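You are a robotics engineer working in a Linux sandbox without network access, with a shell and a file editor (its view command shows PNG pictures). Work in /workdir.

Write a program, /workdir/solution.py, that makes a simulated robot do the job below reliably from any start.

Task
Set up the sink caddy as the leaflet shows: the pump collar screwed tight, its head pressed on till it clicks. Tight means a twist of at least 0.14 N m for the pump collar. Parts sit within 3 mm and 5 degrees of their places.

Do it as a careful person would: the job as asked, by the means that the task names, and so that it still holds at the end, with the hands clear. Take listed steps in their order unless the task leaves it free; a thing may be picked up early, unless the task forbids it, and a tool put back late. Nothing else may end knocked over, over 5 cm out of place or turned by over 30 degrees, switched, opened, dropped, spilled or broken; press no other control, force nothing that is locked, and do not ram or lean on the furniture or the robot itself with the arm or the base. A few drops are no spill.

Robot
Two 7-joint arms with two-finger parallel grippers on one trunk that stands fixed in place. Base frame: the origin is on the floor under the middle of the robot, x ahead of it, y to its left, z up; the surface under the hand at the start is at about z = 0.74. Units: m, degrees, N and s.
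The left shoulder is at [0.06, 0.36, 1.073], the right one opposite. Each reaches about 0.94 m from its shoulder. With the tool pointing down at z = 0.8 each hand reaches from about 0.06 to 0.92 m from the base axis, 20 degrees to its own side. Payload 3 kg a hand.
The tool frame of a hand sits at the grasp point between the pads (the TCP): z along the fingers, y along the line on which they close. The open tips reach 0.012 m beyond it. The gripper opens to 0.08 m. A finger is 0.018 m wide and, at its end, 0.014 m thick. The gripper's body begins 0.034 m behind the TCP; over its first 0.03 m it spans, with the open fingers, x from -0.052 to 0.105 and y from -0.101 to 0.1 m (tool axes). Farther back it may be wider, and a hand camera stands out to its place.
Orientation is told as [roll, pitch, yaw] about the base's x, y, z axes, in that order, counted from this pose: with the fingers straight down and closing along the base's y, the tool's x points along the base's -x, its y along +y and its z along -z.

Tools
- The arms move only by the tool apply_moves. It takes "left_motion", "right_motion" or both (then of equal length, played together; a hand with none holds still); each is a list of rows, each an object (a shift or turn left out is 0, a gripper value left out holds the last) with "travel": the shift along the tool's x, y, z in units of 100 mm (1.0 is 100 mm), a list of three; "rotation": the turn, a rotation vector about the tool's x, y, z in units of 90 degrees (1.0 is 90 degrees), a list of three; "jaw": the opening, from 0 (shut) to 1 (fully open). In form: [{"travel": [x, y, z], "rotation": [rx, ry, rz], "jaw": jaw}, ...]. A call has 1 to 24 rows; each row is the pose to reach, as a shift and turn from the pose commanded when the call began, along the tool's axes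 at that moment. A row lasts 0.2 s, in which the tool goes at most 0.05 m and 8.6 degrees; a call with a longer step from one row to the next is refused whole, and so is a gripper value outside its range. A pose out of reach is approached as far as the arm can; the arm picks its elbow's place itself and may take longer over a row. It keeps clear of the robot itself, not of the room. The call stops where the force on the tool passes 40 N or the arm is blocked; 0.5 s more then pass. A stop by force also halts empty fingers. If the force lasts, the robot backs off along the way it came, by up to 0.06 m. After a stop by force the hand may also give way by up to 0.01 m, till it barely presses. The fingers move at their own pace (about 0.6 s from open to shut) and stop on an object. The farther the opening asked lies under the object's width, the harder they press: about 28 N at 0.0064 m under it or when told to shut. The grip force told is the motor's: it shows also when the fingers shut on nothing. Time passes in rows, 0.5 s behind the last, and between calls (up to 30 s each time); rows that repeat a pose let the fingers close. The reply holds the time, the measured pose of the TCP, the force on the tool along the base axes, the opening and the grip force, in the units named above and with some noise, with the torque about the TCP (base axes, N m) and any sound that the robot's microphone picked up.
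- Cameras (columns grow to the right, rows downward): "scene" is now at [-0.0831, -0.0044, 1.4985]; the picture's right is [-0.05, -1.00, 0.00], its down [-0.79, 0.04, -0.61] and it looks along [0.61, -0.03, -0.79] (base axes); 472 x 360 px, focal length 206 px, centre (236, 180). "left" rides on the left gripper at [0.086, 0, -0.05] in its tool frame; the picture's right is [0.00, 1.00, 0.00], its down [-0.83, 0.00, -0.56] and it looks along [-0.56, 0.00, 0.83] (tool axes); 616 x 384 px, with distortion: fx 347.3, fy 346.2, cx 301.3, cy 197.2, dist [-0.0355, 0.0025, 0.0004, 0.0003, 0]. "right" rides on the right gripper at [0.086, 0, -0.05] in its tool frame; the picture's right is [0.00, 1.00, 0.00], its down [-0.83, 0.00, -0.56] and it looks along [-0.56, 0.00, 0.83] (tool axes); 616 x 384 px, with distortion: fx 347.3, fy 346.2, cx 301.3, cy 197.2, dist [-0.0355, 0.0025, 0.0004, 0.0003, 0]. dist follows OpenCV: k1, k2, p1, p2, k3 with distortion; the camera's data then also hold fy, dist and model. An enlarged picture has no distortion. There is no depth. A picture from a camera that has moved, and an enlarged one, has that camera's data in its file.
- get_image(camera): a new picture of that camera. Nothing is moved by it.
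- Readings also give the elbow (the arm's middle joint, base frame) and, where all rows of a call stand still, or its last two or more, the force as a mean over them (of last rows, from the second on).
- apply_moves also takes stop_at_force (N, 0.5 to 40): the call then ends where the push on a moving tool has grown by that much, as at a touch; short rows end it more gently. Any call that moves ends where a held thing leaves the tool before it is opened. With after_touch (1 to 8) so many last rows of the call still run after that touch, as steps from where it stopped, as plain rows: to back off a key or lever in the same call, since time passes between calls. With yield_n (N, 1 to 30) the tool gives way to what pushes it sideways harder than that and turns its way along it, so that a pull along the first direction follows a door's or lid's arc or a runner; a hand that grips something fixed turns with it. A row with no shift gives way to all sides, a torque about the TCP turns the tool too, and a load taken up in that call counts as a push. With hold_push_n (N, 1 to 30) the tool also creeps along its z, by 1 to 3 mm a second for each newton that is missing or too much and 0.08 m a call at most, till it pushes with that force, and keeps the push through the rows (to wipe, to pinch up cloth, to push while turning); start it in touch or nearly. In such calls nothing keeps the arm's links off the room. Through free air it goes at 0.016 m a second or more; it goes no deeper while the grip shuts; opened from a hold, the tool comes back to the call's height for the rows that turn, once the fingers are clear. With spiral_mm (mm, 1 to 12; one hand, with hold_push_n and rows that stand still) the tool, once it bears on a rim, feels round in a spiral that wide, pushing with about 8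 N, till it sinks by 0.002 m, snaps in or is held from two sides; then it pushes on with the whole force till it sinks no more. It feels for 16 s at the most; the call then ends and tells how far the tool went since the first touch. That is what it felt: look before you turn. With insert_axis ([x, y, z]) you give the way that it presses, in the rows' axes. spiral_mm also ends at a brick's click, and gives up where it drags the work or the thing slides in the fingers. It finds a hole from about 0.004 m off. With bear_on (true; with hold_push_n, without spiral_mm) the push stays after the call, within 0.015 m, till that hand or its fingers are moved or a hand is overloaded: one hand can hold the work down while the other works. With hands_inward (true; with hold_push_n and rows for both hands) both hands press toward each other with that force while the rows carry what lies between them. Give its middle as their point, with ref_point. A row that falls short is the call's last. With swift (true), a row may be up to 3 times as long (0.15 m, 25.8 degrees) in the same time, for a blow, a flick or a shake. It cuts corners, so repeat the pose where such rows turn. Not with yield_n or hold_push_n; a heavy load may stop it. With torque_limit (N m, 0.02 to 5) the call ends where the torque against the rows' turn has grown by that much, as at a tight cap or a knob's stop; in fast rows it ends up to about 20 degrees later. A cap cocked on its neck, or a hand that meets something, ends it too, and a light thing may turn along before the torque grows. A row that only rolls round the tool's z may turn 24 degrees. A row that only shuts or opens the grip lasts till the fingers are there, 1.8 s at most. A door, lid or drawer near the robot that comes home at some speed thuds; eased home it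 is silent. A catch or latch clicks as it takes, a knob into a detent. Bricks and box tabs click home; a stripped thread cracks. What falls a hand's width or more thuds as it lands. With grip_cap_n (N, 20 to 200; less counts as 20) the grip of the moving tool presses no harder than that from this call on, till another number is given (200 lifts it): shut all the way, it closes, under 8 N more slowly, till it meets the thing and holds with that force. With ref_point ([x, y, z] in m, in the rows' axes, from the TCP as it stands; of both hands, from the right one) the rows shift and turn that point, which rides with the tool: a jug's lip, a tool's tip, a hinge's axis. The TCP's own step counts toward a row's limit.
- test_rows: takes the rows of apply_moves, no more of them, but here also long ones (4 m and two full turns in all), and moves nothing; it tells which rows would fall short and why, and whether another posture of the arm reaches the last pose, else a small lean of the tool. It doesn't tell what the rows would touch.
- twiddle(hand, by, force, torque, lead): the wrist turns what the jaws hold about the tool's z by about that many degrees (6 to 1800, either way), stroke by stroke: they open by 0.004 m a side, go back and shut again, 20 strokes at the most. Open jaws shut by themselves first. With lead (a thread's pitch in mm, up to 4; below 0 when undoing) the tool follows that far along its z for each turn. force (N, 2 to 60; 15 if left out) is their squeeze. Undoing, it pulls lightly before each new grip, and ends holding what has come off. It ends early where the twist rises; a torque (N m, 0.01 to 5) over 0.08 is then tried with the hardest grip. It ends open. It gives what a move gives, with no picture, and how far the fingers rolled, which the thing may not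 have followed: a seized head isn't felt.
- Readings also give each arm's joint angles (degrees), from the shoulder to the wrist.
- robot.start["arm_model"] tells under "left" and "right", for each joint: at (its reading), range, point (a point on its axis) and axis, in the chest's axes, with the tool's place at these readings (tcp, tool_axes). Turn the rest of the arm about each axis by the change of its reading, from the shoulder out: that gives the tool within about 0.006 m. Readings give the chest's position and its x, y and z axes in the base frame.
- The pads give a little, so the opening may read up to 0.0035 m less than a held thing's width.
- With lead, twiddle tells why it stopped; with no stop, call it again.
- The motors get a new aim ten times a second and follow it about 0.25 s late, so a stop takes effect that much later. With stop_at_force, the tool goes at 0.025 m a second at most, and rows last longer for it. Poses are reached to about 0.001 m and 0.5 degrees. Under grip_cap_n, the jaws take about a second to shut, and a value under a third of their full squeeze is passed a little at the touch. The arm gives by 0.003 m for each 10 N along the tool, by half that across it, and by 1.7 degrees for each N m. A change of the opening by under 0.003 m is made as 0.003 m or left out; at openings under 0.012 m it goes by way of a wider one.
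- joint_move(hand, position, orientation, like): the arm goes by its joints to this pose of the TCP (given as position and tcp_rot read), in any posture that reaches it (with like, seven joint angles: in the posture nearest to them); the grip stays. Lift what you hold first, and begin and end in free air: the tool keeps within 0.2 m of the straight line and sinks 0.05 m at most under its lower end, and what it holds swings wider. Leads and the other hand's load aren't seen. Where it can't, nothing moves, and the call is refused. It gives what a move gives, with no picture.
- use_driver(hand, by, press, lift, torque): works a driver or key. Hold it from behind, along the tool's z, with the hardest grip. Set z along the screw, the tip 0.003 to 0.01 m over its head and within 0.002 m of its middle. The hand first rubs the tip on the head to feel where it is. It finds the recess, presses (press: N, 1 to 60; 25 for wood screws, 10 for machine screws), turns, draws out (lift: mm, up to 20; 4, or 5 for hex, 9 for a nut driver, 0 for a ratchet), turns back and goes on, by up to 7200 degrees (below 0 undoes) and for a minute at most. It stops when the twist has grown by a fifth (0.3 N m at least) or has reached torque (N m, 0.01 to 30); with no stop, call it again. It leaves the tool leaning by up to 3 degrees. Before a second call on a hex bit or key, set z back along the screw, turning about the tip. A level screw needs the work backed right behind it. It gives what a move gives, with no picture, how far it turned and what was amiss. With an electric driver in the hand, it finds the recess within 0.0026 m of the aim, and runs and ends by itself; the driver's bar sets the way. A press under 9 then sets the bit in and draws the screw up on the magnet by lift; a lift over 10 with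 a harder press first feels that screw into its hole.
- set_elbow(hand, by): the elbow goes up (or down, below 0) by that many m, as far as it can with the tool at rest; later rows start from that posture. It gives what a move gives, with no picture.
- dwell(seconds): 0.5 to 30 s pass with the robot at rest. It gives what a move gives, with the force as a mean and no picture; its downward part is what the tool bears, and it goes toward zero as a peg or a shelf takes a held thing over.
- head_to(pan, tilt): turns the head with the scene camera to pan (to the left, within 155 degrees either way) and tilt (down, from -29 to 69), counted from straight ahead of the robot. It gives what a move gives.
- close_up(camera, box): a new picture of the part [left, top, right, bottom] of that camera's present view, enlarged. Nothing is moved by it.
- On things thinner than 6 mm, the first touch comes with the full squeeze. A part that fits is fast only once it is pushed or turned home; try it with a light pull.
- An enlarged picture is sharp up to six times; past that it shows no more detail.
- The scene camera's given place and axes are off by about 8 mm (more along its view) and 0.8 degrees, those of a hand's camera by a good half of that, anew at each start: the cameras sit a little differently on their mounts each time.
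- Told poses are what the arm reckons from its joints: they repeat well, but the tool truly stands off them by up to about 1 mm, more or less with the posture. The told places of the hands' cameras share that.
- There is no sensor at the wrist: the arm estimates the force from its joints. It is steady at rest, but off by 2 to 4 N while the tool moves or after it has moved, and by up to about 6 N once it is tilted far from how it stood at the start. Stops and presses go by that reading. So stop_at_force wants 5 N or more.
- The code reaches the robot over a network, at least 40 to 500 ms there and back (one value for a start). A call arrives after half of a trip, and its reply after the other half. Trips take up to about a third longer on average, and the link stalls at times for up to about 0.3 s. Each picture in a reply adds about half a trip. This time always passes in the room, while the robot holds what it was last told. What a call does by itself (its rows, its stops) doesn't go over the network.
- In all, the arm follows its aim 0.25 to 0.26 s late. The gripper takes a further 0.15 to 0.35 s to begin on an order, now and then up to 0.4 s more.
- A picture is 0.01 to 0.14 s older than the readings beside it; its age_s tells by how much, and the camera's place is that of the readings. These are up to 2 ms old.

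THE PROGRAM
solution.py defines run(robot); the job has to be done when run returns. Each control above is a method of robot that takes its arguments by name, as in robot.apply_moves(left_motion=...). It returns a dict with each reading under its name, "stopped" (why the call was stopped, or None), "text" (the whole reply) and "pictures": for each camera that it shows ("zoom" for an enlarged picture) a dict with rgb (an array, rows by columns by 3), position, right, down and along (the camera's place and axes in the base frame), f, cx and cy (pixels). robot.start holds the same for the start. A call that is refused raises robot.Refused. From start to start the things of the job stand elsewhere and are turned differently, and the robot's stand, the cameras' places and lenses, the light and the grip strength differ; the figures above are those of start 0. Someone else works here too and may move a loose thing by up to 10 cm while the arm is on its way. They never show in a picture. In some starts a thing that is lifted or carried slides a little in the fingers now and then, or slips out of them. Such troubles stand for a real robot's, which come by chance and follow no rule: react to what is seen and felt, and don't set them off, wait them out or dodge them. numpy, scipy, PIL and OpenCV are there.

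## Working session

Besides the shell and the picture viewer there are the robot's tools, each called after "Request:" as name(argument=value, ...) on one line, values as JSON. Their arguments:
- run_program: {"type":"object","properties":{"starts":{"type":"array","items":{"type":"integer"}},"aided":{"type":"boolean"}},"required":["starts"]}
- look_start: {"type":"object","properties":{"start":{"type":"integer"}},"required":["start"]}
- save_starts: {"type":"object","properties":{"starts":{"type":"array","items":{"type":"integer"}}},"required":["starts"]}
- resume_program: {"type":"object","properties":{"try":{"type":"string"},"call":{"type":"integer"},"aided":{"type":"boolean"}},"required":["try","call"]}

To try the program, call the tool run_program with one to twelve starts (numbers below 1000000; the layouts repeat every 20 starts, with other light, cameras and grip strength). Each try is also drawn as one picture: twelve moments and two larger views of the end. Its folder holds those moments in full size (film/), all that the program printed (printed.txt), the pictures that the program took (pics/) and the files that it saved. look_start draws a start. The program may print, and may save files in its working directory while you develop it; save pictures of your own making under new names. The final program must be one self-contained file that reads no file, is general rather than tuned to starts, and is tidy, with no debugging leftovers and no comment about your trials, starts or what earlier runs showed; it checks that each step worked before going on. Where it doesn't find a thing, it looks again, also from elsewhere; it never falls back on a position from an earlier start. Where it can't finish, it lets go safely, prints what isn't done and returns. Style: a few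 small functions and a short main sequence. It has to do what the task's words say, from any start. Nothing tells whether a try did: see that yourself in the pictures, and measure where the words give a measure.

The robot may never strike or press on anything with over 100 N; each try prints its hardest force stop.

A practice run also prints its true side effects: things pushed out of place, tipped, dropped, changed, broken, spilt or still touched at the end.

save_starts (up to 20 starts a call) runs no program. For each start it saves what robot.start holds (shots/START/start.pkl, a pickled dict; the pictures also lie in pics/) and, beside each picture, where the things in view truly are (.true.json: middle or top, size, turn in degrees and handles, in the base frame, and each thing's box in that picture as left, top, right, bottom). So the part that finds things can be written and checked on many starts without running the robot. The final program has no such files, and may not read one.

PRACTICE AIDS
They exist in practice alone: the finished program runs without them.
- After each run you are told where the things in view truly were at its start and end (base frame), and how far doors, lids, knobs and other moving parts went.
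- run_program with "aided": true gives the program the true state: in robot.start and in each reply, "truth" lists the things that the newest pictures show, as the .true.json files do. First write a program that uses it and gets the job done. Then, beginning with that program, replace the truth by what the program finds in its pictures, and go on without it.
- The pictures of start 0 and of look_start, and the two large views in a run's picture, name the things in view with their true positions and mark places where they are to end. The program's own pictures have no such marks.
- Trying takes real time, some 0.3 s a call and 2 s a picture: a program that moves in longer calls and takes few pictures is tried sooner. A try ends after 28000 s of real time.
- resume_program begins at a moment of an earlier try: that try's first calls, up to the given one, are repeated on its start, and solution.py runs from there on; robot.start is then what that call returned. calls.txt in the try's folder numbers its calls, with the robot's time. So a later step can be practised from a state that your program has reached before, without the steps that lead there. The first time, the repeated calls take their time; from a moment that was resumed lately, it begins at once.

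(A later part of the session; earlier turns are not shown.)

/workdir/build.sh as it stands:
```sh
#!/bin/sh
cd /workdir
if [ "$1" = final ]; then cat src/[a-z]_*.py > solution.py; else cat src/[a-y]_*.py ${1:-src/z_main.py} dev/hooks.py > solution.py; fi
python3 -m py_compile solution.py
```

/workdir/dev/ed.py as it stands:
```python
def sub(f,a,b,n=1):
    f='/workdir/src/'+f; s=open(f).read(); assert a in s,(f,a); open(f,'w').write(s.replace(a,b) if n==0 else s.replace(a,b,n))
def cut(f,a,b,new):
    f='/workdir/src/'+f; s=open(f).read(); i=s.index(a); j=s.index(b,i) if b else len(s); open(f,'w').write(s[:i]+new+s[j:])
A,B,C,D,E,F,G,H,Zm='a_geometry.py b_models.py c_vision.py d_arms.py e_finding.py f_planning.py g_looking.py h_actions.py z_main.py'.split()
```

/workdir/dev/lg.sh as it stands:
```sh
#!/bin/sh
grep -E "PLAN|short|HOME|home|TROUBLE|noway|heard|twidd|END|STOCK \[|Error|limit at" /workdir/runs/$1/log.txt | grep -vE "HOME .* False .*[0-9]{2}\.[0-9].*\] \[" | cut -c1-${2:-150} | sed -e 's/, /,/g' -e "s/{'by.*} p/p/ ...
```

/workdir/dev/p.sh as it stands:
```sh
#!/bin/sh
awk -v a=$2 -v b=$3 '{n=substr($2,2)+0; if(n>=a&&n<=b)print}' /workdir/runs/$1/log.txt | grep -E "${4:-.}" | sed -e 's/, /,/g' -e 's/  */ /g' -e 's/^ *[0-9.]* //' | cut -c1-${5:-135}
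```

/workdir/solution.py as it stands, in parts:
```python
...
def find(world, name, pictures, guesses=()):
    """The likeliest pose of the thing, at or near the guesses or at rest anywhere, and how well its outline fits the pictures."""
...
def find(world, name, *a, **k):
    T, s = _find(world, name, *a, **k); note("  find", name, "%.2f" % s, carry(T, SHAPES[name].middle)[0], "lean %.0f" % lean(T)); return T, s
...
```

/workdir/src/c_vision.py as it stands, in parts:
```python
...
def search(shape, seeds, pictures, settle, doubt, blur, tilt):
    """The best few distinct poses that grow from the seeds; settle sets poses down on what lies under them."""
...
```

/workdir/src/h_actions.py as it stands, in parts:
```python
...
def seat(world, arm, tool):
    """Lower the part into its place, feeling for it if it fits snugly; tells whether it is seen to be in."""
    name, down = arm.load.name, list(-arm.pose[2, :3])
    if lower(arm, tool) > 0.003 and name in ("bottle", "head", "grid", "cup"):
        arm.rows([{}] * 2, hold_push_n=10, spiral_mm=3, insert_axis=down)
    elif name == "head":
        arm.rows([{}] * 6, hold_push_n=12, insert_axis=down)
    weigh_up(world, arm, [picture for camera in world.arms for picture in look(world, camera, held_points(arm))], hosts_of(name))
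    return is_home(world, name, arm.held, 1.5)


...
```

```bash
cd /workdir; cat > dev/verify.py <<'E'
"""rows: start | caddy x y yaw | rail x y z yaw | grid | scourer | cup | brush | bottle | collar | head"""
import sys, numpy as np
want=dict(rail=((0,50),.824,90,180),grid=((0,-11),.775,0,180),scourer=((0,-11),.804,0,360),cup=((80,-11),.773,0,0),brush=((80,-11),.797,0,0),bottle=((-80,-11),.803,0,90),collar=((-80,-11),.826,0,0),head=((-80,-11-15),.8815,0,360))
for line in sys.stdin:
    if not line.strip(): continue
    s,c,*ps=[np.array(x.split(),float) for x in line.split('|')]; a=np.radians(c[2]); R=np.array([[np.cos(a),np.sin(a)],[-np.sin(a),np.cos(a)]]); out=[]; worst=[0,0]
    for (n,(xy,z,yaw,per)),p in zip(want.items(),ps):
        d=np.r_[R@(p[:2]-c[:2])*1000-xy,(p[2]-z)*1000]; t=abs((p[3]-c[2]-yaw+per/2)%per-per/2) if per else 0
        out.append('%s %.1f/%d'%(n[:3],np.linalg.norm(d),t)); worst=np.maximum(worst,[np.linalg.norm(d),t])
    print(int(s[0]),'OK ' if worst[0]<3 and worst[1]<5 else 'BAD',' '.join(out))
E
python3 dev/verify.py <<'E'
60|.568 -.198 -83|.618 -.192 .824 7|.558 -.198 .775 97|.557 -.199 .804 -83|.567 -.278 .773 94|.567 -.278 .797 71|.549 -.119 .803 97|.549 -.119 .826 53|.534 -.121 .882 -83
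61|.648 -.238 -98|.697 -.245 .824 -8|.636 -.236 .775 82|.638 -.236 .804 -99|.627 -.316 .773 40|.627 -.316 .797 139|.648 -.157 .803 -8|.648 -.157 .826 -49|.633 -.155 .881 -98
62|.579 -.226 -100|.628 -.235 .824 -10|.568 -.225 .775 80|.568 -.223 .804 -101|.554 -.303 .773 0|.553 -.303 .797 0|.583 -.145 .803 80|.583 -.145 .826 45|.568 -.142 .881 -100
63|.616 -.156 -89|.666 -.156 .824 1|.606 -.157 .775 -90|.606 -.156 .804 -90|.606 -.236 .773 0|.606 -.236 .797 0|.605 -.076 .803 1|.605 -.076 .826 0|.59 -.076 .882 -90
64|.605 -.21 -90|.655 -.21 .824 0|.593 -.21 .775 90|.594 -.209 .804 -90|.594 -.29 .773 0|.594 -.289 .797 0|.595 -.13 .803 90|.595 -.13 .826 0|.58 -.13 .881 -90
65|.594 -.216 -83|.644 -.209 .824 7|.583 -.217 .775 -83|.584 -.216 .804 -83|.593 -.296 .773 0|.593 -.296 .797 0|.574 -.138 .803 -173|.574 -.138 .826 0|.56 -.14 .881 -83
66|.559 -.135 -108|.606 -.151 .824 -18|.549 -.132 .775 -108|.549 -.131 .804 -108|.524 -.208 .773 0|.524 -.208 .797 0|.573 -.056 .803 72|.573 -.056 .826 0|.559 -.051 .882 -108
67|.562 -.172 -59|.605 -.146 .824 31|.553 -.177 .775 121|.552 -.178 .804 -59|.594 -.246 .773 0|.593 -.246 .797 0|.512 -.108 .803 31|.512 -.108 .826 0|.499 -.115 .881 -61
68|.52 -.232 -81|.569 -.224 .824 9|.509 -.234 .775 99|.509 -.233 .804 -82|.522 -.313 .773 0|.521 -.313 .797 0|.497 -.155 .803 -171|.497 -.155 .826 0|.482 -.157 .881 -82
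69|.681 -.11 -93|.731 -.112 .824 -3|.671 -.109 .775 87|.67 -.109 .804 -93|.666 -.189 .773 0|.666 -.188 .797 0|.675 -.029 .803 -92|.675 -.029 .826 0|.66 -.028 .882 -93
70|.564 -.109 -92|.614 -.111 .824 -2|.553 -.108 .775 89|.553 -.108 .804 -91|.551 -.187 .773 0|.551 -.188 .797 0|.556 -.028 .803 89|.556 -.028 .826 0|.541 -.028 .882 -91
71|.564 -.226 -95|.614 -.231 .824 -5|.553 -.226 .775 85|.552 -.225 .804 -96|.547 -.306 .773 0|.546 -.305 .797 0|.561 -.145 .803 -5|.561 -.145 .826 0|.546 -.144 .882 -96
E
cp solution.py bak/solution_run029.py; dev/lg.sh 029_start67 170 | head -70; grep -h "limit at\|40" runs/029_start{65,69,71}/log.txt | grep -i "limit\|passed" | cut -c1-220
```

```text
60 OK  rai 0.4/0 gri 1.6/0 sco 0.4/0 cup 0.8/0 bru 0.8/0 bot 1.9/0 col 1.9/0 hea 1.8/0
61 OK  rai 0.5/0 gri 1.2/0 sco 1.0/1 cup 1.1/0 bru 1.1/0 bot 0.3/0 col 0.3/0 hea 0.7/0
62 OK  rai 0.4/0 gri 0.9/0 sco 1.1/1 cup 0.3/0 bru 1.3/0 bot 1.0/0 col 1.0/0 hea 1.1/0
63 OK  rai 0.9/0 gri 1.3/1 sco 1.0/1 cup 0.4/0 bru 0.4/0 bot 1.4/0 col 1.4/0 hea 1.6/1
64 OK  rai 0.0/0 gri 1.0/0 sco 1.0/0 cup 0.0/0 bru 1.0/0 bot 1.0/0 col 1.0/0 hea 1.1/0
65 OK  rai 1.0/0 gri 0.4/0 sco 1.6/0 cup 0.8/0 bru 0.8/0 bot 0.7/0 col 0.7/0 hea 1.7/0
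66 OK  rai 0.8/0 gri 0.6/0 sco 0.8/0 cup 0.4/0 bru 0.4/0 bot 0.5/0 col 0.5/0 hea 0.5/0
67 OK  rai 0.3/0 gri 0.8/0 sco 0.7/0 cup 0.3/0 bru 0.8/0 bot 1.3/0 col 1.3/0 hea 1.9/2
68 OK  rai 0.4/0 gri 0.3/0 sco 0.7/1 cup 0.4/0 bru 0.7/0 bot 0.5/0 col 0.5/0 hea 0.5/1
69 OK  rai 0.6/0 gri 1.1/0 sco 0.4/0 cup 0.4/0 bru 1.3/0 bot 1.0/1 col 1.0/0 hea 1.2/0
70 OK  rai 0.3/0 gri 0.6/1 sco 0.6/1 cup 1.8/0 bru 1.0/0 bot 0.7/1 col 0.7/0 hea 0.6/1
71 OK  rai 0.7/0 gri 1.0/0 sco 1.0/1 cup 1.6/0 bru 0.3/0 bot 1.0/0 col 1.0/0 hea 1.1/1
   5.0 #2 STOCK ['board','bottle','brush','caddy','collar','cup','grid','head','leaflet','rail','scourer']
 335.5 #127 PLAN bottle left w 50 tilt 0/0 insert  4s
 413.9 #166 short bottle 1.2
 418.3 #172 home bottle True [0.9,0.0,1.2] [0.1,0.5,0.6]
 437.4 #185 HOME bottle True [0.0,0.0,0.4] [-0.0,0.2,0.2]
 450.1 #188 PLAN collar left w 18 tilt 0/0 set down [0.431,-0.3053] 21s
 514.5 #211 short collar 0.6
 569.7 #233 PLAN collar right w 33 tilt 43/45 insert  15s
 659.1 #267 short collar 6.1
 663.4 #272 home collar False [-0.5,-0.4,6.1] [-0.8,0.1,-0.0]
 705.5 #288 short collar 6.1
 709.8 #293 home collar False [-0.2,1.8,5.4] [2.4,-0.2,-0.0]
 750.1 #308 short collar 6.4
 754.4 #313 home collar False [-0.3,0.4,6.8] [0.5,0.4,0.0]
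 791.9 #326 short collar 7.1
 796.2 #331 home collar False [0.1,-0.4,7.0] [-1.8,0.6,-0.0]
 808.0 #332 TROUBLE the collar would not go in
 853.4 #352 PLAN collar right w 33 tilt 46/45 insert  48s
 933.8 #375 short collar 6.1
 938.1 #380 home collar False [-0.2,1.1,5.6] [0.6,0.1,0.0]
 979.8 #395 short collar 6.5
 984.0 #400 home collar False [0.0,0.1,6.4] [0.2,0.1,0.0]
1022.2 #415 short collar 7.1
1026.5 #420 home collar False [-0.2,1.6,6.4] [1.5,0.1,0.0]
1069.0 #435 short collar 0.4
1073.2 #440 home collar True [0.4,1.3,-0.1] [1.8,-0.7,-0.0]
1099.7 #452 HOME collar True [-0.1,0.5,0.1] [0.7,-0.6,-0.0]
1192.7 #464     twidd r 0  p [0.5114,-0.1085,0.8521] F [-2.0,-0.6,-0.2] w 0.05 0.1 the twist at the wrist rose to t
1216.8 #480 HOME collar True [-0.1,-0.5,-0.3] [0.2,-0.3,-0.0]
1232.7 #484 PLAN head right w 25 tilt 0/0 insert  7s
1317.7 #523 short head -0.2
1324.2 #530 home head True [-0.1,0.5,-1.5] [-0.0,-0.2,-1.4]
1349.5 #545 HOME head True [0.1,-0.0,-1.4] [-0.8,-1.4,-2.2]
1381.0 #557     apply r 24  {'stop_at_force': 28} p [0.512,-0.1078,0.9048] F [-0.5,-0.9,1.4] w 0.0 24.5  the force on the tool changed by as much as was asked {'heard
1399.9 #571 HOME head True [-0.2,-0.3,-0.1] [0.3,-0.3,-2.4]
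1415.7 #575 PLAN grid right w 3 tilt 9/0 insert  1s
1508.7 #619 short grid -0.2
1513.0 #625 home grid True [-0.2,0.8,0.3] [-0.6,0.2,-0.2]
1547.3 #641 HOME grid True [0.6,0.1,0.1] [0.1,0.3,0.2]
1563.1 #645 PLAN scourer right w 30 tilt 0/0 set down [0.431,-0.35] 1s
1609.1 #669 short scourer 1.5
1630.1 #680 PLAN scourer right w 68 tilt 15/15 insert  1s
1709.3 #720 short scourer 1.4
1713.6 #726 home scourer True [0.2,-0.0,1.6] [-0.1,-0.5,0.1]
1743.9 #741 HOME scourer True [0.5,-0.5,0.9] [-0.1,0.1,0.4]
1758.4 #744 PLAN cup right w 54 tilt 15/0 insert  4s
1849.7 #787 short cup 1.1
1854.1 #793 home cup True [-0.1,-0.1,0.1] [-0.2,0.7,-0.0]
1910.8 #815 HOME cup True [0.8,0.0,-0.0] [-0.4,-0.3,0.0]
1928.3 #820 PLAN brush right w 30 tilt 0/0 insert  5s
2021.1 #862 short brush 0.9
2025.3 #868 home brush True [0.1,0.7,0.6] [0.3,-0.1,-0.0]
2062.4 #885 HOME brush True [0.6,0.1,0.5] [0.5,-0.2,-0.0]
2081.2 #890 PLAN rail left w 8 tilt 0/0 insert  3s
2168.6 #930 short rail 0.4
2172.2 #935 home rail True [0.3,0.2,-1.2] [0.0,-0.0,-0.3]
2199.5 #948 HOME rail True [-0.1,3.3,-0.8] [-1.8,0.6,-0.1]
2260.7 #974 HOME rail True [-0.4,-0.4,-0.6] [-0.2,0.2,-0.1]
2299.1 #987 HOME scourer True [0.5,-0.5,0.7] [-0.1,0.2,-0.1]
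2317.4 #995 HOME brush True [0.5,-0.5,0.2] [-0.0,0.2,-0.0]
2335.1 #1003 HOME rail True [-0.1,0.2,-0.2] [0.3,-0.1,0.0]
2347.2 #1004 END ['bottle','collar','head','grid','scourer','cup','brush','rail'] {'collar','rail','head'} cpu 819 MB 597
1125.2 #585     apply r 1 jaw  p [0.4814, -0.4089, 0.8134] F [-1.5, 1.8, 1.9] w 0.0424 7.1  the force on the tool passed its limit at 40 N (the reading 
 942.4 #512     apply r 1 jaw  p [0.5812, -0.311, 0.8165] F [-0.2, -0.4, 3.6] w 0.0433 8.8  the force on the tool passed its limit at 40 N (the reading 
1061.7 #569     apply r 1 jaw  p [0.4328, -0.4093, 0.8141] F [-0.9, 0.4, -0.7] w 0.0425 12.9  the force on the tool passed its limit at 40 N (the reading 
```

View /workdir/runs/029_start67/film.png

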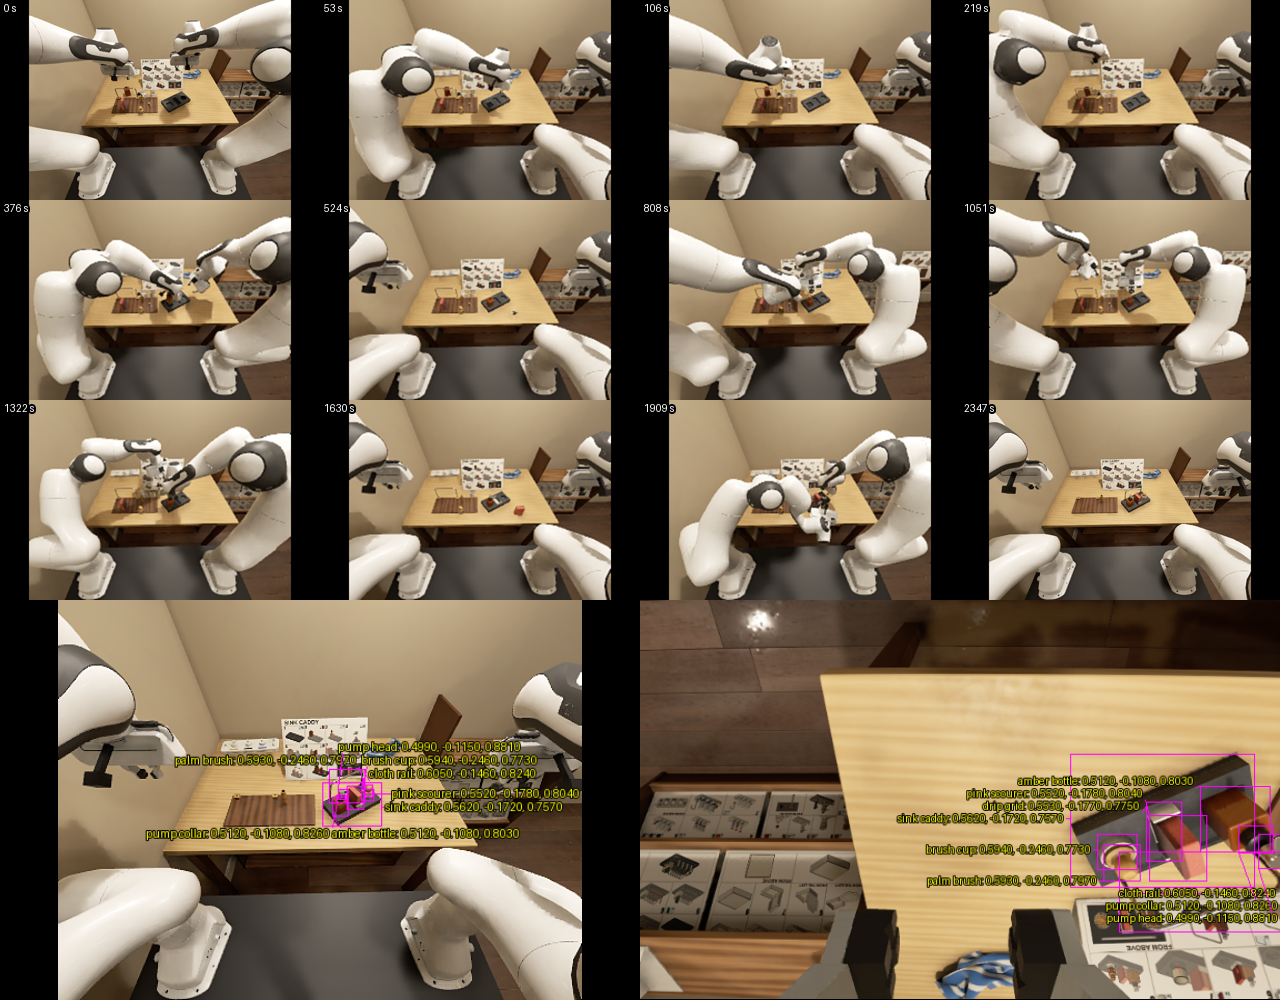

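```bash
cd /workdir; echo 65; dev/p.sh 029_start65 578 592 . 260; echo 69; dev/p.sh 029_start69 505 520 . 260; echo 71; dev/p.sh 029_start71 562 582 . 260; grep -n "40 N" runs/029_start71/log.txt | cut -c1-200;  grep -n "40 N" runs/029_start71/printed.txt
```

```text
65
#578 apply r 1 jaw p [0.3001,-0.4998,1.1499] F [-1.0,1.6,0.0] w 0.08 0.0 
#579 joint r 0 p [0.4809,-0.4087,0.8819] F [-1.8,0.8,-0.4] w 0.08 0.1 
#582 fit scourer 189-189 0.88 d [-0.1,-0.0,-0.0] [0.1,-0.1,-0.2] at [0.4803,-0.4091,0.7849] lean 0.1
#583 apply r 2 p [0.4806,-0.4087,0.8619] F [-1.0,1.9,0.8] w 0.08 0.1 
#584 apply r 2 {'stop_at_force': 8} p [0.4811,-0.4086,0.8115] F [-0.9,1.4,0.3] w 0.08 0.1 
#585 apply r 1 jaw p [0.4814,-0.4089,0.8134] F [-1.5,1.8,1.9] w 0.0424 7.1 the force on the tool passed its limit at 40 N (the reading 
#587 apply r 5 p [0.5304,-0.388,0.8665] F [0.5,2.8,0.2] w 0.0353 17.9 the held thing left the tool 
#588 TROUBLE the scourer slipped out of the fingers
#589 apply r 1 jaw p [0.5303,-0.3881,0.8663] F [0.5,2.7,0.2] w 0.08 0.1 
#590 apply r 2 {'stop_at_force': 20} p [0.5301,-0.388,0.8857] F [-0.8,0.1,0.4] w 0.08 0.1 
#591 apply r 2 {'stop_at_force': 20} p [0.5302,-0.3882,0.9065] F [0.6,2.1,-0.7] w 0.08 0.0 
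#592 apply r 2 {'stop_at_force': 20} p [0.5301,-0.3883,0.9266] F [-1.9,1.1,-1.6] w 0.08 0.1 
69
#505 apply r 1 jaw p [0.3002,-0.4995,1.1499] F [3.4,-0.3,-0.4] w 0.0802 0.1 
#506 joint r 0 p [0.5808,-0.3113,0.8822] F [-0.4,0.4,1.1] w 0.0802 0.0 
#509 fit scourer 168-168 0.90 d [-0.3,0.1,0.2] [-0.0,0.1,0.1] at [0.5806,-0.3118,0.7853] lean 0.1
#510 apply r 2 p [0.5807,-0.3115,0.8622] F [1.6,1.6,2.4] w 0.0802 0.0 
#511 apply r 2 {'stop_at_force': 8} p [0.5808,-0.3114,0.8129] F [0.9,0.9,2.8] w 0.0802 0.0 
#512 apply r 1 jaw p [0.5812,-0.311,0.8165] F [-0.2,-0.4,3.6] w 0.0433 8.8 the force on the tool passed its limit at 40 N (the reading 
#514 apply r 5 p [0.6302,-0.2907,0.8685] F [2.0,0.3,0.3] w 0.0422 10.4 
#517 fit scourer 169-170 0.94 d [-3.0,0.7,1.7] [0.3,0.0,-0.6] at [0.6266,-0.2908,0.839] lean 0.4
#518 joint r 0 p [0.6301,-0.2909,0.8985] F [1.3,0.5,-1.1] w 0.0422 9.3 
#519 joint r 0 p [0.6701,-0.1089,0.9131] F [0.6,1.1,-0.4] w 0.0422 9.2 
71
#562 apply r 1 jaw p [0.3002,-0.4998,1.15] F [-1.3,0.5,-0.6] w 0.0799 0.0 
#563 joint r 0 p [0.4505,-0.4099,0.8793] F [0.4,-0.6,0.4] w 0.0799 0.0 
#566 fit scourer 186-186 0.84 d [-0.0,0.2,0.0] [-0.1,0.2,-0.0] at [0.432,-0.41,0.7851] lean 0.2
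#567 apply r 2 p [0.4458,-0.4096,0.8602] F [0.4,-0.4,1.7] w 0.0799 0.2 
#568 apply r 2 {'stop_at_force': 8} p [0.4325,-0.4094,0.8121] F [-0.1,0.5,-2.1] w 0.0799 0.1 
#569 apply r 1 jaw p [0.4328,-0.4093,0.8141] F [-0.9,0.4,-0.7] w 0.0425 12.9 the force on the tool passed its limit at 40 N (the reading 
#571 apply r 5 p [0.4332,-0.4094,0.8814] F [-0.7,0.1,0.9] w 0.0374 17.1 the held thing left the tool 
#573 apply r 1 p [0.433,-0.4095,0.8881] F [-1.9,0.4,-1.7] w 0.0429 10.4 
#576 fit scourer 187-188 0.38 d [-1.6,-0.3,-1.4] [-0.6,1.4,0.1] at [0.4293,-0.4101,0.8565] lean 1.8
#576 fit scourer 187-188 0.33 d [-1.1,0.0,-0.5] [0.1,1.5,-0.1] at [0.4497,-0.41,0.8372] lean 29.6
#576 fit scourer 187-188 0.27 d [-0.0,0.1,0.6] [0.0,0.5,0.1] at [0.4662,-0.4102,0.8414] lean 47.2
#577 joint r 0 p [0.5339,-0.2572,0.9382] F [-0.1,0.5,-0.2] w 0.0411 0.0 
#578 TROUBLE the scourer slipped out of the fingers
#579 apply r 1 jaw p [0.5339,-0.2571,0.9382] F [-0.1,0.6,-0.2] w 0.0799 0.0 
#580 apply r 2 {'stop_at_force': 20} p [0.5335,-0.2616,0.9587] F [-0.6,0.1,-1.1] w 0.0799 0.1 
#581 apply r 2 {'stop_at_force': 20} p [0.5343,-0.2655,0.9778] F [-0.2,1.6,-0.7] w 0.0799 0.1 
#582 apply r 2 {'stop_at_force': 20} p [0.5346,-0.2696,0.9981] F [-0.9,0.8,-1.7] w 0.0799 0.1 
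576:1061.7 #569     apply r 1 jaw  p [0.4328, -0.4093, 0.8141] F [-0.9, 0.4, -0.7] w 0.0425 12.9  the force on the tool passed its limit at 40 N (the reading 
```

```bash
cd /workdir; dev/p.sh 029_start67 252 295 . 190; dev/p.sh 029_start67 428 441 . 190
```

```text
#252 fit caddy 86-88 0.62 d [-0.1,-0.0,-0.9] [-0.0,-0.0,-0.0] at [0.5623,-0.1723,0.7565] lean 0.0
#252 fit bottle 86-88 0.56 d [0.2,0.3,-0.3] [0.2,-0.1,-0.0] at [0.5125,-0.1087,0.804] lean 0.4
#252 fit collar 86-88 0.53 d [0.3,-0.1,0.1] [-0.0,-0.6,0.1] at [0.5133,-0.1086,0.9541] lean 0.7
#252 fit caddy 86-88 0.62 d [-0.1,-0.0,-0.9] [-0.0,-0.0,-0.0] at [0.5623,-0.1723,0.7565] lean 0.0
#252 fit bottle 86-88 0.56 d [0.2,0.3,-0.2] [0.2,-0.1,-0.1] at [0.5126,-0.1087,0.8041] lean 0.4
#252 fit collar 86-88 0.53 d [0.0,-0.2,-1.5] [-0.3,0.2,0.1] at [0.5133,-0.1086,0.9541] lean 0.7
#253 apply r 2 {'stop_at_force': 10} p [0.5156,-0.1081,0.9394] F [-0.2,1.4,0.6] w 0.0317 34.0 
#254 joint r 0 p [0.5157,-0.1081,0.9394] F [-0.1,1.4,0.5] w 0.0317 33.8 
#257 joint l 0 p [0.4263,0.0169,1.0111] F [1.9,-0.9,0.5] w 0.0302 0.0 
#261 joint l 0 p [0.3933,-0.087,1.0474] F [0.1,1.0,0.4] w 0.0302 0.0 
#264 fit caddy 89-93 0.63 d [0.4,0.0,-0.2] [0.0,0.0,0.0] at [0.5627,-0.1723,0.7563] lean 0.1
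#264 fit bottle 89-93 0.63 d [-0.2,0.3,-0.5] [0.1,0.2,-0.2] at [0.5124,-0.1084,0.8035] lean 0.4
#264 fit collar 89-93 0.58 d [0.6,0.1,-0.0] [0.3,-1.0,0.0] at [0.5136,-0.1082,0.9131] lean 0.8
#264 fit caddy 89-93 0.63 d [0.3,-0.0,-0.3] [0.0,0.0,0.0] at [0.5626,-0.1723,0.7562] lean 0.1
#264 fit bottle 89-93 0.62 d [-0.2,0.3,-0.6] [0.0,0.1,-0.2] at [0.5123,-0.1084,0.8034] lean 0.4
#264 fit collar 89-93 0.58 d [-1.8,-0.5,-1.5] [-1.0,3.5,0.1] at [0.5134,-0.1083,0.9133] lean 1.1
#265 joint r 0 p [0.515,-0.1079,0.9388] F [0.0,0.8,-1.3] w 0.0317 34.0 
#266 apply r 5 {'stop_at_force': 6} p [0.5151,-0.1074,0.9322] F [0.7,0.3,0.7] w 0.0317 33.6 
#267 apply r 17 {'stop_at_force': 6} p [0.5153,-0.1075,0.864] F [0.8,0.0,1.3] w 0.0317 33.9 the force on the tool changed by as much as was asked 
#267 short collar 6.1
#272 fit caddy 94-96 0.62 d [0.0,0.5,-0.0] [0.0,-0.0,-0.0] at [0.5627,-0.1718,0.7562] lean 0.0
#272 fit bottle 94-96 0.75 d [0.0,0.1,0.2] [-0.3,-0.1,-0.1] at [0.5124,-0.1083,0.8036] lean 0.1
#272 fit collar 94-96 0.65 d [-1.0,-0.1,0.2] [0.0,0.9,-0.0] at [0.5119,-0.1081,0.8379] lean 0.8
#272 fit caddy 94-96 0.60 d [-0.1,-0.1,-0.2] [-0.0,-0.0,-0.0] at [0.5626,-0.1725,0.7561] lean 0.0
#272 fit bottle 94-96 0.77 d [-0.8,-0.5,0.2] [-0.3,-0.2,-0.1] at [0.5116,-0.1088,0.8036] lean 0.2
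#272 fit collar 94-96 0.31 d [-1.7,-0.4,0.3] [-0.2,1.2,0.2] at [0.5314,-0.1028,0.8422] lean 46.8
#272 home collar False [-0.5,-0.4,6.1] [-0.8,0.1,-0.0]
#273 apply r 13 p [0.5154,-0.1085,0.9392] F [0.1,1.6,-1.8] w 0.0317 34.2 
#279 joint l 0 p [0.4054,-0.0548,1.0586] F [1.0,-0.3,-0.6] w 0.0302 0.1 
#280 joint l 0 p [0.4422,0.0415,1.0929] F [1.2,-0.9,0.4] w 0.0302 0.0 
#281 joint l 0 p [0.4668,0.1062,1.1154] F [0.8,-2.1,-0.3] w 0.0302 0.0 
#284 fit caddy 97-101 0.55 d [0.2,-0.6,-0.2] [0.0,-0.0,0.0] at [0.5628,-0.1724,0.756] lean 0.0
#284 fit bottle 97-101 0.58 d [-0.4,-0.1,-0.4] [0.4,0.4,0.0] at [0.5119,-0.1084,0.8032] lean 0.7
#284 fit collar 97-101 0.59 d [0.9,0.1,-0.5] [-0.1,-0.2,0.0] at [0.5129,-0.1089,0.9125] lean 0.7
#284 fit caddy 97-101 0.55 d [0.2,-0.6,-0.2] [0.0,-0.0,0.0] at [0.5629,-0.1724,0.756] lean 0.0
#284 fit bottle 97-101 0.58 d [-0.5,-0.0,-0.4] [0.4,0.5,0.0] at [0.5119,-0.1084,0.8032] lean 0.7
#284 fit collar 97-101 0.59 d [-2.6,-0.8,-1.6] [-1.5,5.0,0.1] at [0.5129,-0.1089,0.9125] lean 0.6
#285 joint r 0 p [0.5153,-0.1083,0.9389] F [0.2,0.7,-0.2] w 0.0317 33.7 
#286 apply r 5 {'stop_at_force': 6} p [0.5152,-0.1084,0.9324] F [0.6,1.7,1.5] w 0.0317 33.7 
#287 apply r 17 {'stop_at_force': 6} p [0.5152,-0.1079,0.8644] F [0.3,1.3,3.4] w 0.0317 34.3 
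#288 apply r 7 {'stop_at_force': 6} p [0.515,-0.108,0.8641] F [1.3,1.2,-1.1] w 0.0317 33.6 the force on the tool changed by as much as was asked 
#288 short collar 6.1
#293 fit caddy 102-104 0.56 d [-1.1,0.2,0.2] [-0.0,0.0,0.1] at [0.5618,-0.1722,0.7562] lean 0.0
#293 fit bottle 102-104 0.68 d [-0.2,-0.4,0.5] [-0.4,-0.3,-0.1] at [0.5118,-0.1088,0.8037] lean 0.3
#293 fit collar 102-104 0.59 d [0.5,0.3,-0.3] [0.9,-2.1,-0.0] at [0.5134,-0.1079,0.8373] lean 2.4
#293 fit caddy 102-104 0.53 d [-1.0,0.3,0.2] [-0.0,0.0,0.1] at [0.5619,-0.1722,0.7563] lean 0.0
#293 fit bottle 102-104 0.66 d [-0.2,-0.4,0.1] [-0.3,-0.4,-0.1] at [0.5118,-0.1088,0.8033] lean 0.2
#293 fit collar 102-104 0.25 d [0.1,0.0,-0.3] [0.2,-0.7,0.0] at [0.4936,-0.1135,0.8333] lean 31.1
#293 home collar False [-0.2,1.8,5.4] [2.4,-0.2,-0.0]
#294 apply r 13 p [0.5148,-0.1084,0.9387] F [0.9,0.4,-0.3] w 0.0317 33.9 
#428 joint l 0 p [0.5645,0.1532,1.0513] F [2.1,-2.6,1.0] w 0.0302 0.0 
#431 fit caddy 153-157 0.55 d [-0.2,0.9,-0.4] [0.0,-0.0,0.1] at [0.562,-0.1716,0.7558] lean 0.1
#431 fit bottle 153-157 0.61 d [0.3,-0.3,-0.1] [-0.0,-0.2,0.0] at [0.5134,-0.109,0.8033] lean 0.6
#431 fit collar 153-157 0.59 d [-1.0,-0.2,0.2] [-0.4,1.8,0.1] at [0.5138,-0.1079,0.912] lean 0.4
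#431 fit caddy 153-157 0.55 d [-0.2,0.8,-0.4] [0.0,-0.0,0.1] at [0.5619,-0.1717,0.7558] lean 0.1
#431 fit bottle 153-157 0.62 d [0.3,-0.4,-0.1] [0.0,-0.2,0.0] at [0.5134,-0.109,0.8033] lean 0.6
#431 fit collar 153-157 0.59 d [0.8,-0.0,-0.4] [-0.3,0.8,-0.0] at [0.5134,-0.1079,0.9121] lean 0.2
#432 joint r 0 p [0.5162,-0.1077,0.9385] F [1.3,0.3,-0.7] w 0.0317 34.1 
#433 apply r 5 {'stop_at_force': 6} p [0.5157,-0.1077,0.9315] F [0.5,1.0,1.0] w 0.0317 33.6 
#434 apply r 17 {'stop_at_force': 6} p [0.5154,-0.1077,0.8646] F [0.2,1.8,3.1] w 0.0317 34.0 
#435 apply r 7 {'stop_at_force': 6} p [0.5151,-0.108,0.8584] F [0.2,1.1,1.9] w 0.0317 33.8 the force on the tool changed by as much as was asked 
#435 short collar 0.4
#440 fit caddy 158-160 0.54 d [-0.4,-0.2,0.8] [0.0,-0.0,-0.2] at [0.5615,-0.1719,0.7566] lean 0.1
#440 fit bottle 158-160 0.69 d [-0.7,0.5,0.2] [0.3,-0.1,0.0] at [0.5127,-0.1085,0.8035] lean 0.5
#440 fit collar 158-160 0.59 d [0.7,-0.1,-0.3] [-0.2,-1.8,-0.0] at [0.5137,-0.1084,0.8315] lean 1.9
#440 fit caddy 158-160 0.53 d [-0.5,-0.1,0.8] [0.0,-0.0,-0.2] at [0.5615,-0.1718,0.7565] lean 0.1
#440 fit bottle 158-160 0.66 d [-0.8,0.5,0.2] [0.3,-0.2,0.0] at [0.5126,-0.1085,0.8035] lean 0.6
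#440 fit collar 158-160 0.41 d [2.0,0.2,-0.9] [0.1,-0.4,-0.0] at [0.5203,-0.1077,0.8418] lean 3.2
#440 home collar True [0.4,1.3,-0.1] [1.8,-0.7,-0.0]
#441 apply r 1 jaw p [0.5151,-0.108,0.8584] F [0.4,1.2,1.4] w 0.0458 0.0 
```

```bash
cd /workdir; cat > dev/t91.py <<'E'
import glob,re
for f in sorted(glob.glob('/workdir/runs/02[0-9]_start*/log.txt')):
    L=open(f).read().split('\n'); out=[]
    for i,l in enumerate(L):
        if 'PLAN scourer' in l:
            w=re.search(r'w (\d+) tilt (\S+) (\w+)',l).groups()
            j=next((j for j in range(i+1,len(L)) if 'PLAN' in L[j] or 'END' in L[j]),len(L)); seg=L[i+1:j]
            g=[s for s in seg if 'jaw' in s and re.search(r'\] w ([\d.]+) ([\d.]+)',s) and float(re.search(r'\] w ([\d.]+) ([\d.]+)',s).group(2))>2]
            if not g: continue
            m=re.search(r'\] w ([\d.]+) ([\d.]+)',g[0])
            out.append('w%s %s %.0f %sN%s%s%s'%(w[0],w[1],1000*float(m.group(1)),m.group(2),' STOP' if 'limit' in g[0] else '',' left' if any('left the tool' in s for s in seg) else '',' LOST' if any('slipped' in s for s in seg) else ''))
    if out: print(f.split('/')[3],' | '.join(out))
E
python3 dev/t91.py | grep -E "^02[1-59]"; echo; grep -h "short collar" runs/02[1-9]_*/log.txt | awk '{print int($NF+0.5)}' | sort -n | uniq -c | tr '\n' ';'; echo; for f in runs/02[1-9]_*/log.txt; do n=$(grep "short collar" $f | awk '$NF>4.5 && $NF<8' | wc -l); [ $n -gt 0 ] && echo -n "$(echo $f | cut -d/ -f2):$n "; done
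```

```text
      1 -3;      2 -2;      3 -1;     34 0;     49 1;      4 2;      8 6;      4 7;      1 10;
022_start7:1 027_start19:2 029_start64:1 029_start67:7 029_start68:1 Traceback (most recent call last):
  File "/workdir/dev/t91.py", line 6, in <module>
    w=re.search(r'w (\d+) tilt (\S+) (\w+)',l).groups()
      ^^^^^^^^^^^^^^^^^^^^^^^^^^^^^^^^^^^^^^^^^^^^^^^
AttributeError: 'NoneType' object has no attribute 'groups'
```

```bash
cd /workdir; sed -i "s/w=re.search(r'w (\\\\d+) tilt (\\\\S+) (\\\\w+)',l).groups()/w=re.search(r'w (\\\\d+) tilt (\\\\S+)',l).groups()/" dev/t91.py; python3 dev/t91.py | cut -c1-200; grep -l "spiral" runs/0[12]*/log.txt | wc -l;  grep -h -B1 -A0 "spiral" runs/02*/log.txt | grep -A1 "short collar\|stop_at" | grep spiral | cut -c1-330 | sed -e 's/  */ /g' | head -12
```

```text
022_start0 w30 0/0 23 3.1N left | w68 15/15 56 2.9N left
022_start3 w30 15/15 24 26.8N left | w68 0/0 57 4.0N
022_start4 w68 0/0 55 3.2N STOP
022_start5 w30 0/0 18 10.8N left | w30 0/0 25 2.3N | w68 0/0 56 4.7N left | w68 0/0 57 2.5N | w68 0/0 57 2.9N left LOST | w30 45/45 24 2.9N left
022_start7 w30 0/0 23 2.7N left LOST
022_start8 w30 0/0 21 23.1N left LOST | w68 15/15 57 2.5N left LOST | w68 15/15 56 2.2N
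022_start9 w30 15/15 25 2.9N left | w68 0/0 57 4.0N left LOST | w30 0/0 25 2.2N left | w68 0/0 56 2.4N | w68 0/0 57 3.4N left | w68 0/0 58 4.6N left
025_start41 w30 30/30 20 5.5N | w68 0/0 47 14.1N
025_start47 w30 0/0 18 9.9N | w68 15/15 42 6.2N left
025_start48 w30 0/0 18 9.0N left | w68 15/15 45 12.9N
025_start49 w30 15/15 19 9.2N | w68 0/0 44 8.9N
025_start50 w30 0/0 20 6.4N | w68 15/15 43 6.8N
025_start53 w30 15/15 19 5.9N | w68 0/0 44 10.8N
025_start54 w30 1/0 20 4.8N | w68 0/0 44 9.9N
025_start55 w30 0/0 20 6.3N | w68 15/15 46 13.3N | w68 0/0 45 10.2N
025_start56 w30 15/15 20 5.4N | w68 15/15 43 7.4N
025_start57 w30 0/0 15 21.4N left | w68 0/0 42 7.1N left
025_start58 w30 0/0 19 7.2N | w68 0/0 44 8.3N
025_start59 w30 30/30 19 6.1N | w68 0/0 43 7.1N STOP
027_start10 w30 0/0 20 6.3N LOST | w30 0/0 20 7.2N | w68 15/15 43 10.1N
027_start12 w30 0/0 15 23.9N left LOST | w68 15/75 40 9.2N left | w68 0/0 42 15.5N left
027_start15 w30 0/0 20 6.1N | w68 15/15 43 8.2N
027_start16 w30 15/15 18 6.6N left | w68 15/15 43 7.3N STOP
027_start19 w30 30/30 19 5.7N | w68 0/0 41 6.0N left
027_start3 w30 15/15 20 6.3N LOST | w68 0/0 44 8.7N
027_start4 w30 0/0 20 5.2N left LOST | w68 0/0 42 8.7N left LOST | w68 0/0 43 8.6N left | w68 0/0 44 9.7N left
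027_start7 w30 0/0 20 5.8N LOST | w30 15/15 20 5.6N | w68 15/15 41 7.3N
028_start20 w30 0/0 20 7.0N | w68 15/15 45 10.5N
028_start21 w30 30/30 20 5.4N | w68 0/0 44 7.8N | w68 0/0 44 9.0N | w68 0/0 44 8.9N | w68 0/0 44 8.0N
028_start22 w30 0/0 20 6.5N | w68 15/15 43 7.7N STOP | w68 15/15 43 8.5N
028_start25 w30 0/0 20 5.3N | w68 0/0 43 6.4N
028_start26 w30 0/0 19 10.6N | w68 15/15 43 8.7N
028_start30 w30 0/0 18 8.3N left LOST | w30 0/0 19 6.2N left | w68 15/15 36 16.3N STOP left
028_start31 w30 0/0 19 5.6N LOST | w0 20/20 0 27.0N | w68 15/75 44 9.1N STOP | w68 30/60 42 6.9N | w68 0/0 44 9.7N
028_start33 w30 15/15 19 7.0N LOST | w68 0/0 44 8.7N
028_start34 w30 0/0 20 5.9N | w68 0/0 44 8.2N
028_start38 w30 0/0 19 5.5N LOST | w68 15/15 35 14.7N left
029_start60 w30 0/0 19 8.3N | w68 15/15 46 13.3N
029_start61 w30 30/30 15 23.2N left | w68 0/0 42 7.3N
029_start62 w30 0/0 20 6.0N | w68 15/15 43 7.6N
029_start63 w30 15/15 18 6.5N left | w68 0/0 40 9.1N left
029_start64 w30 0/0 20 6.7N | w68 0/0 42 7.2N
029_start65 w30 0/0 19 5.1N | w68 0/0 42 7.1N STOP left LOST | w68 0/0 43 7.8N left
029_start66 w30 0/0 14 28.3N left | w68 15/15 52 3.6N left
029_start67 w30 0/0 20 8.3N | w68 15/15 44 9.0N
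029_start68 w30 15/15 20 6.4N | w68 15/15 43 8.8N
029_start69 w30 15/15 20 7.0N | w68 0/0 43 8.8N STOP
029_start70 w30 0/0 20 5.8N | w68 15/15 44 6.7N
029_start71 w30 0/0 18 8.1N | w68 15/15 42 12.9N STOP left LOST | w68 15/75 44 9.5N | w68 0/0 43 6.7N
33
```

```bash
cd /workdir; grep -H "limit at" runs/0{17,18,19,20,21,22,23,24,25,26,27,28,29}*/log.txt 2>/dev/null | sed -e 's/  */ /g' -e 's/runs\///' -e 's/\/log.txt//' -e 's/the force on the tool passed its//' | cut -c1-190; grep -n "" runs/029_start71/calls.txt | sed -n 566,574p | cut -c1-300
```

```text
017_start2: 980.5 #486 joint r 0 p [0.5503, -0.2571, 0.908] F [-0.8, 0.8, 0.9] w 0.0232 38.7  limit at 60 N (the reading 
017_start2: 980.5 #486 TROUBLE the right arm was stopped (right hand):  limit at 60 N (the readings are from after the stop); the commanded pose is now the measured one
017_start3:1161.2 #590 joint r 0 p [0.6008, -0.3081, 0.8249] F [-1.1, 0.5, 1.3] w 0.0329 31.2  limit at 100 N (the readin 
017_start3:1161.2 #590 TROUBLE the right arm was stopped (right hand):  limit at 100 N (the readings are from after the stop); the commanded pose is now the measured one
017_start3:1217.5 #611 joint r 0 p [0.5997, -0.3115, 0.8246] F [-2.0, 0.5, 4.0] w 0.0329 31.2  limit at 48 N (the reading 
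017_start3:1217.5 #611 TROUBLE the right arm was stopped (right hand):  limit at 48 N (the readings are from after the stop); the commanded pose is now the measured one
018_start12:1197.6 #530 apply r 1 jaw p [0.482, -0.4305, 0.8154] F [-0.2, 2.1, 3.7] w 0.0309 42.1  limit at 40 N (the reading 
018_start3:1146.0 #569 apply r 1 jaw p [0.4807, -0.3301, 0.8141] F [-0.5, 1.1, 1.8] w 0.036 3.8  limit at 40 N (the reading 
018_start3:1146.8 #570 apply r 5 p [0.4815, -0.3308, 0.8172] F [-2.0, 0.8, 11.2] w 0.0339 26.5  limit at 40 N (the reading 
018_start3:1222.5 #617 apply r 1 jaw p [0.6064, -0.1554, 0.8612] F [1.4, 1.9, 1.5] w 0.0703 0.2  limit at 265 N (the readin 
018_start6: 843.1 #442 apply l 1 jaw p [0.5048, 0.3448, 0.8241] F [1.1, 1.8, 1.9] w 0.0191 37.7  limit at 40 N (the reading 
018_start6: 900.7 #475 apply r 1 jaw p [0.432, -0.3107, 0.8148] F [0.5, 2.1, 4.2] w 0.0309 41.3  limit at 40 N (the reading 
022_start4: 886.0 #502 apply r 1 jaw p [0.4802, -0.3885, 0.8146] F [-0.7, 0.5, 1.7] w 0.0552 3.2  limit at 40 N (the reading 
025_start59: 977.7 #521 apply r 1 jaw p [0.5317, -0.37, 0.8156] F [-0.9, 0.0, 3.7] w 0.0426 7.1  limit at 44 N (the reading 
027_start16:1328.8 #726 apply r 1 jaw p [0.3806, -0.3694, 0.8134] F [0.3, -1.0, 0.9] w 0.0426 7.3  limit at 40 N (the reading 
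028_start22:1317.5 #574 apply r 1 jaw p [0.4821, -0.4323, 0.815] F [1.7, 0.6, -0.6] w 0.043 7.7  limit at 40 N (the reading 
028_start30:2086.0 #917 apply r 1 jaw p [0.4318, -0.2904, 0.8146] F [-1.5, 0.9, 3.0] w 0.0359 16.3  limit at 40 N (the reading 
028_start31:2410.0 #1173 apply r 1 jaw p [0.4919, 0.0432, 0.7693] F [-2.1, -0.8, 4.0] w 0.0435 9.1  limit at 40 N (the reading 
029_start65:1125.2 #585 apply r 1 jaw p [0.4814, -0.4089, 0.8134] F [-1.5, 1.8, 1.9] w 0.0424 7.1  limit at 40 N (the reading 
029_start69: 942.4 #512 apply r 1 jaw p [0.5812, -0.311, 0.8165] F [-0.2, -0.4, 3.6] w 0.0433 8.8  limit at 40 N (the reading 
029_start71:1061.7 #569 apply r 1 jaw p [0.4328, -0.4093, 0.8141] F [-0.9, 0.4, -0.7] w 0.0425 12.9  limit at 40 N (the reading 
566:566 1056.2 s close_up
567:567 1057.4 s apply_moves
568:568 1060.0 s apply_moves
569:569 1061.7 s apply_moves
570:570 1062.9 s dwell
571:571 1064.2 s apply_moves
572:572 1065.8 s dwell
573:573 1067.1 s apply_moves
574:574 1068.2 s dwell
```

```bash
cd /workdir; cat > dev/x_collar.py <<'E'
import numpy as np
from scipy.spatial.transform import Rotation
def run(robot):
    now=dict(robot.start)
    R=Rotation.from_euler("xyz",now["right_tcp_rot"],degrees=True).as_matrix()@np.diag([-1.,1,-1]); down=list(-R[2])
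    def call(rows,**k):
        now.update(robot.apply_moves(right_motion=rows,**k)); return now
    P=lambda: np.array(now["right_position"])
    def to(p,n,**k):
        d=R.T@(p-P())*10; return call([dict(travel=list(d*(i+1)/n)) for i in range(n)],**k)
    def spiral():
        t=now["t"]; r=robot.apply_moves(right_motion=[{}]*2,hold_push_n=10,spiral_mm=3,insert_axis=down); now.update(r)
        return "spiral -> %s %.0fs F%s %s %s"%(np.round(1000*(P()-home),1),now["t"]-t,np.round(r["right_force"]),str(r["stopped"])[-70:],{k[:12]:v for k,v in r.items() if not k.startswith(("left","right","chest","head","stop","text","pic")) and k!="t"})
    home=np.array([0.5151,-0.108,0.8584]); print(np.round(1000*(P()-home),1)); print(spiral())
    for dx,dy in [(0,0),(-1,0),(-2,0),(-3,0),(1,0),(2,0),(-1,1.5),(-1,-1.5),(-1,2.5),(-1,-2.5),(0,0)]:
        to(P()*[1,1,0]+[0,0,home[2]+0.012],3); to(home+[dx/1000,dy/1000,0.012],2)
        to(home+[dx/1000,dy/1000,-0.004],10,stop_at_force=6)
        print((dx,dy),np.round(1000*(P()-home),1),spiral() if P()[2]-home[2]>0.003 else "in")
    robot.get_image(camera="left"); robot.get_image(camera="right")
E
cp dev/x_collar.py solution.py; sed -n 265,269p runs/029_start67/calls.txt
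```

```text
265 652.4 s joint_move
266 654.4 s apply_moves
267 659.1 s apply_moves
268 660.6 s dwell
269 661.0 s get_image
```

Request:
resume_program(try="029_start67", call=267)

```text
start 67: the program ran to its end; ended at 729 s after 36 calls; force stops 0; side effects: sc pump is still touched; picture: runs/030_start67/film.png
truly, at the start (base frame, m): sink caddy middle [0.562, -0.172, 0.757], turned -59.0 degrees; cloth rail middle [0.605, 0.28, 0.822], turned 0.0 degrees; drip grid middle [0.657, 0.132, 0.768], turned -62.0 degrees; pink scourer middle [0.505, 0.295, 0.797], turned -90.0 degrees; brush cup middle [0.649, 0.045, 0.765], turned -70.0 degrees; palm brush middle [0.447, 0.14, 0.79], turned -56.0 degrees; amber bottle middle [0.674, 0.296, 0.789], turned -69.0 degrees; pump collar middle [0.672, 0.209, 0.756], turned 74.0 degrees; pump head middle [0.52, 0.067, 0.763], turned -57.0 degrees; caddy parts board middle [0.535, 0.2, 0.789], turned -90.0 degrees; caddy leaflet middle [0.835, -0.056, 0.873], turned -88.0 degrees
truly, at the end (base frame, m): sink caddy middle [0.562, -0.172, 0.757], turned -59.0 degrees; cloth rail middle [0.605, 0.28, 0.822], turned 0.0 degrees; drip grid middle [0.657, 0.132, 0.768], turned -62.0 degrees; pink scourer middle [0.505, 0.295, 0.797], turned -90.0 degrees; brush cup middle [0.649, 0.045, 0.765], turned -70.0 degrees; palm brush middle [0.447, 0.14, 0.79], turned -56.0 degrees; amber bottle middle [0.513, -0.109, 0.804], turned 31.0 degrees; pump collar middle [0.513, -0.109, 0.832], turned 30.0 degrees; pump head middle [0.52, 0.067, 0.763], turned -57.0 degrees; caddy leaflet middle [0.835, -0.056, 0.873], turned -88.0 degrees; caddy parts board middle [0.535, 0.2, 0.789], turned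 -90.0 degrees
[0.  0.3 5.8]
spiral -> [-0.8  1.  -0.2] 3s F[1. 0. 1.]  or is held from two sides; the commanded pose is now the measured one {'the right to': [-0.001, 0.0005, -0.0059]}
(0, 0) [0.2 0.3 0.1] in
(-1, 0) [-1.2 -0.1 -0.1] in
(-2, 0) [-1.4  0.1  0. ] in
(-3, 0) [-3.   0.   0.3] in
(1, 0) [1.6 0.5 0.4] in
(2, 0) [1.9 0.3 0.3] in
(-1, 1.5) [-0.6  1.1  0.1] in
(-1, -1.5) [-1.5 -1.6  0.3] in
(-1, 2.5) [-0.9  1.6 -0.1] in
(-1, -2.5) [-0.9 -1.9  0.2] in
(0, 0) [0.1 0.  0.1] in
```

```bash
cd /workdir; cd dev; python3 - <<'E'
from ed import *
s=open('/workdir/src/h_actions.py').read()
if '("bottle", "head", "grid", "cup")' in s: sub(H,'name in ("bottle", "head", "grid", "cup")','name in ("bottle", "collar", "head", "grid", "cup")')
E
cd ..; grep -n '"collar", "head", "grid"' src/h_actions.py
cat > dev/x_sponge.py <<'E'
import numpy as np
from scipy.spatial.transform import Rotation
def run(robot):
    now=dict(robot.start); rng=np.random.default_rng(1)
    R=Rotation.from_euler("xyz",now["right_tcp_rot"],degrees=True).as_matrix()@np.diag([-1.,1,-1])
    def call(rows,**k):
        r=robot.apply_moves(right_motion=rows,**k); now.update(r); s=str(r["stopped"])
        return "" if r["stopped"] is None else "!"+s[s.find("limit at")+9:][:4] if "limit" in s else "L" if "left the" in s else "?"
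    P=lambda: np.array(now["right_position"]); home=P()
    def shut(widths): return call([dict(jaw=w/80) for w in widths])
    ways={"one":[40.8],"steps":list(np.linspace(68,40.8,8)),"edge":[67,40.8]}; out={k:[] for k in ways}
    for n in range(22):
        for k,widths in ways.items():
            s=shut(widths); now.update(robot.dwell(seconds=0.5)); w,f=now["right_gripper_width"],now["right_finger_force"]
            s+="/"+shut([80]); out[k].append("%.0f:%.0f%s"%(1000*w,f,s.rstrip("/")))
            d=R.T@(home+rng.uniform(-1,1,3)*0.0007-P())*10; call([dict(travel=list(d))])
    for k in out: print(k," ".join(out[k]))
    robot.get_image(camera="right")
E
cp dev/x_sponge.py solution.py; sed -n 509,513p runs/029_start69/calls.txt
```

```text
205:    if lower(arm, tool) > 0.003 and name in ("bottle", "collar", "head", "grid", "cup"):
509 936.9 s close_up
510 938.2 s apply_moves
511 940.8 s apply_moves
512 942.4 s apply_moves
513 944.0 s dwell
```

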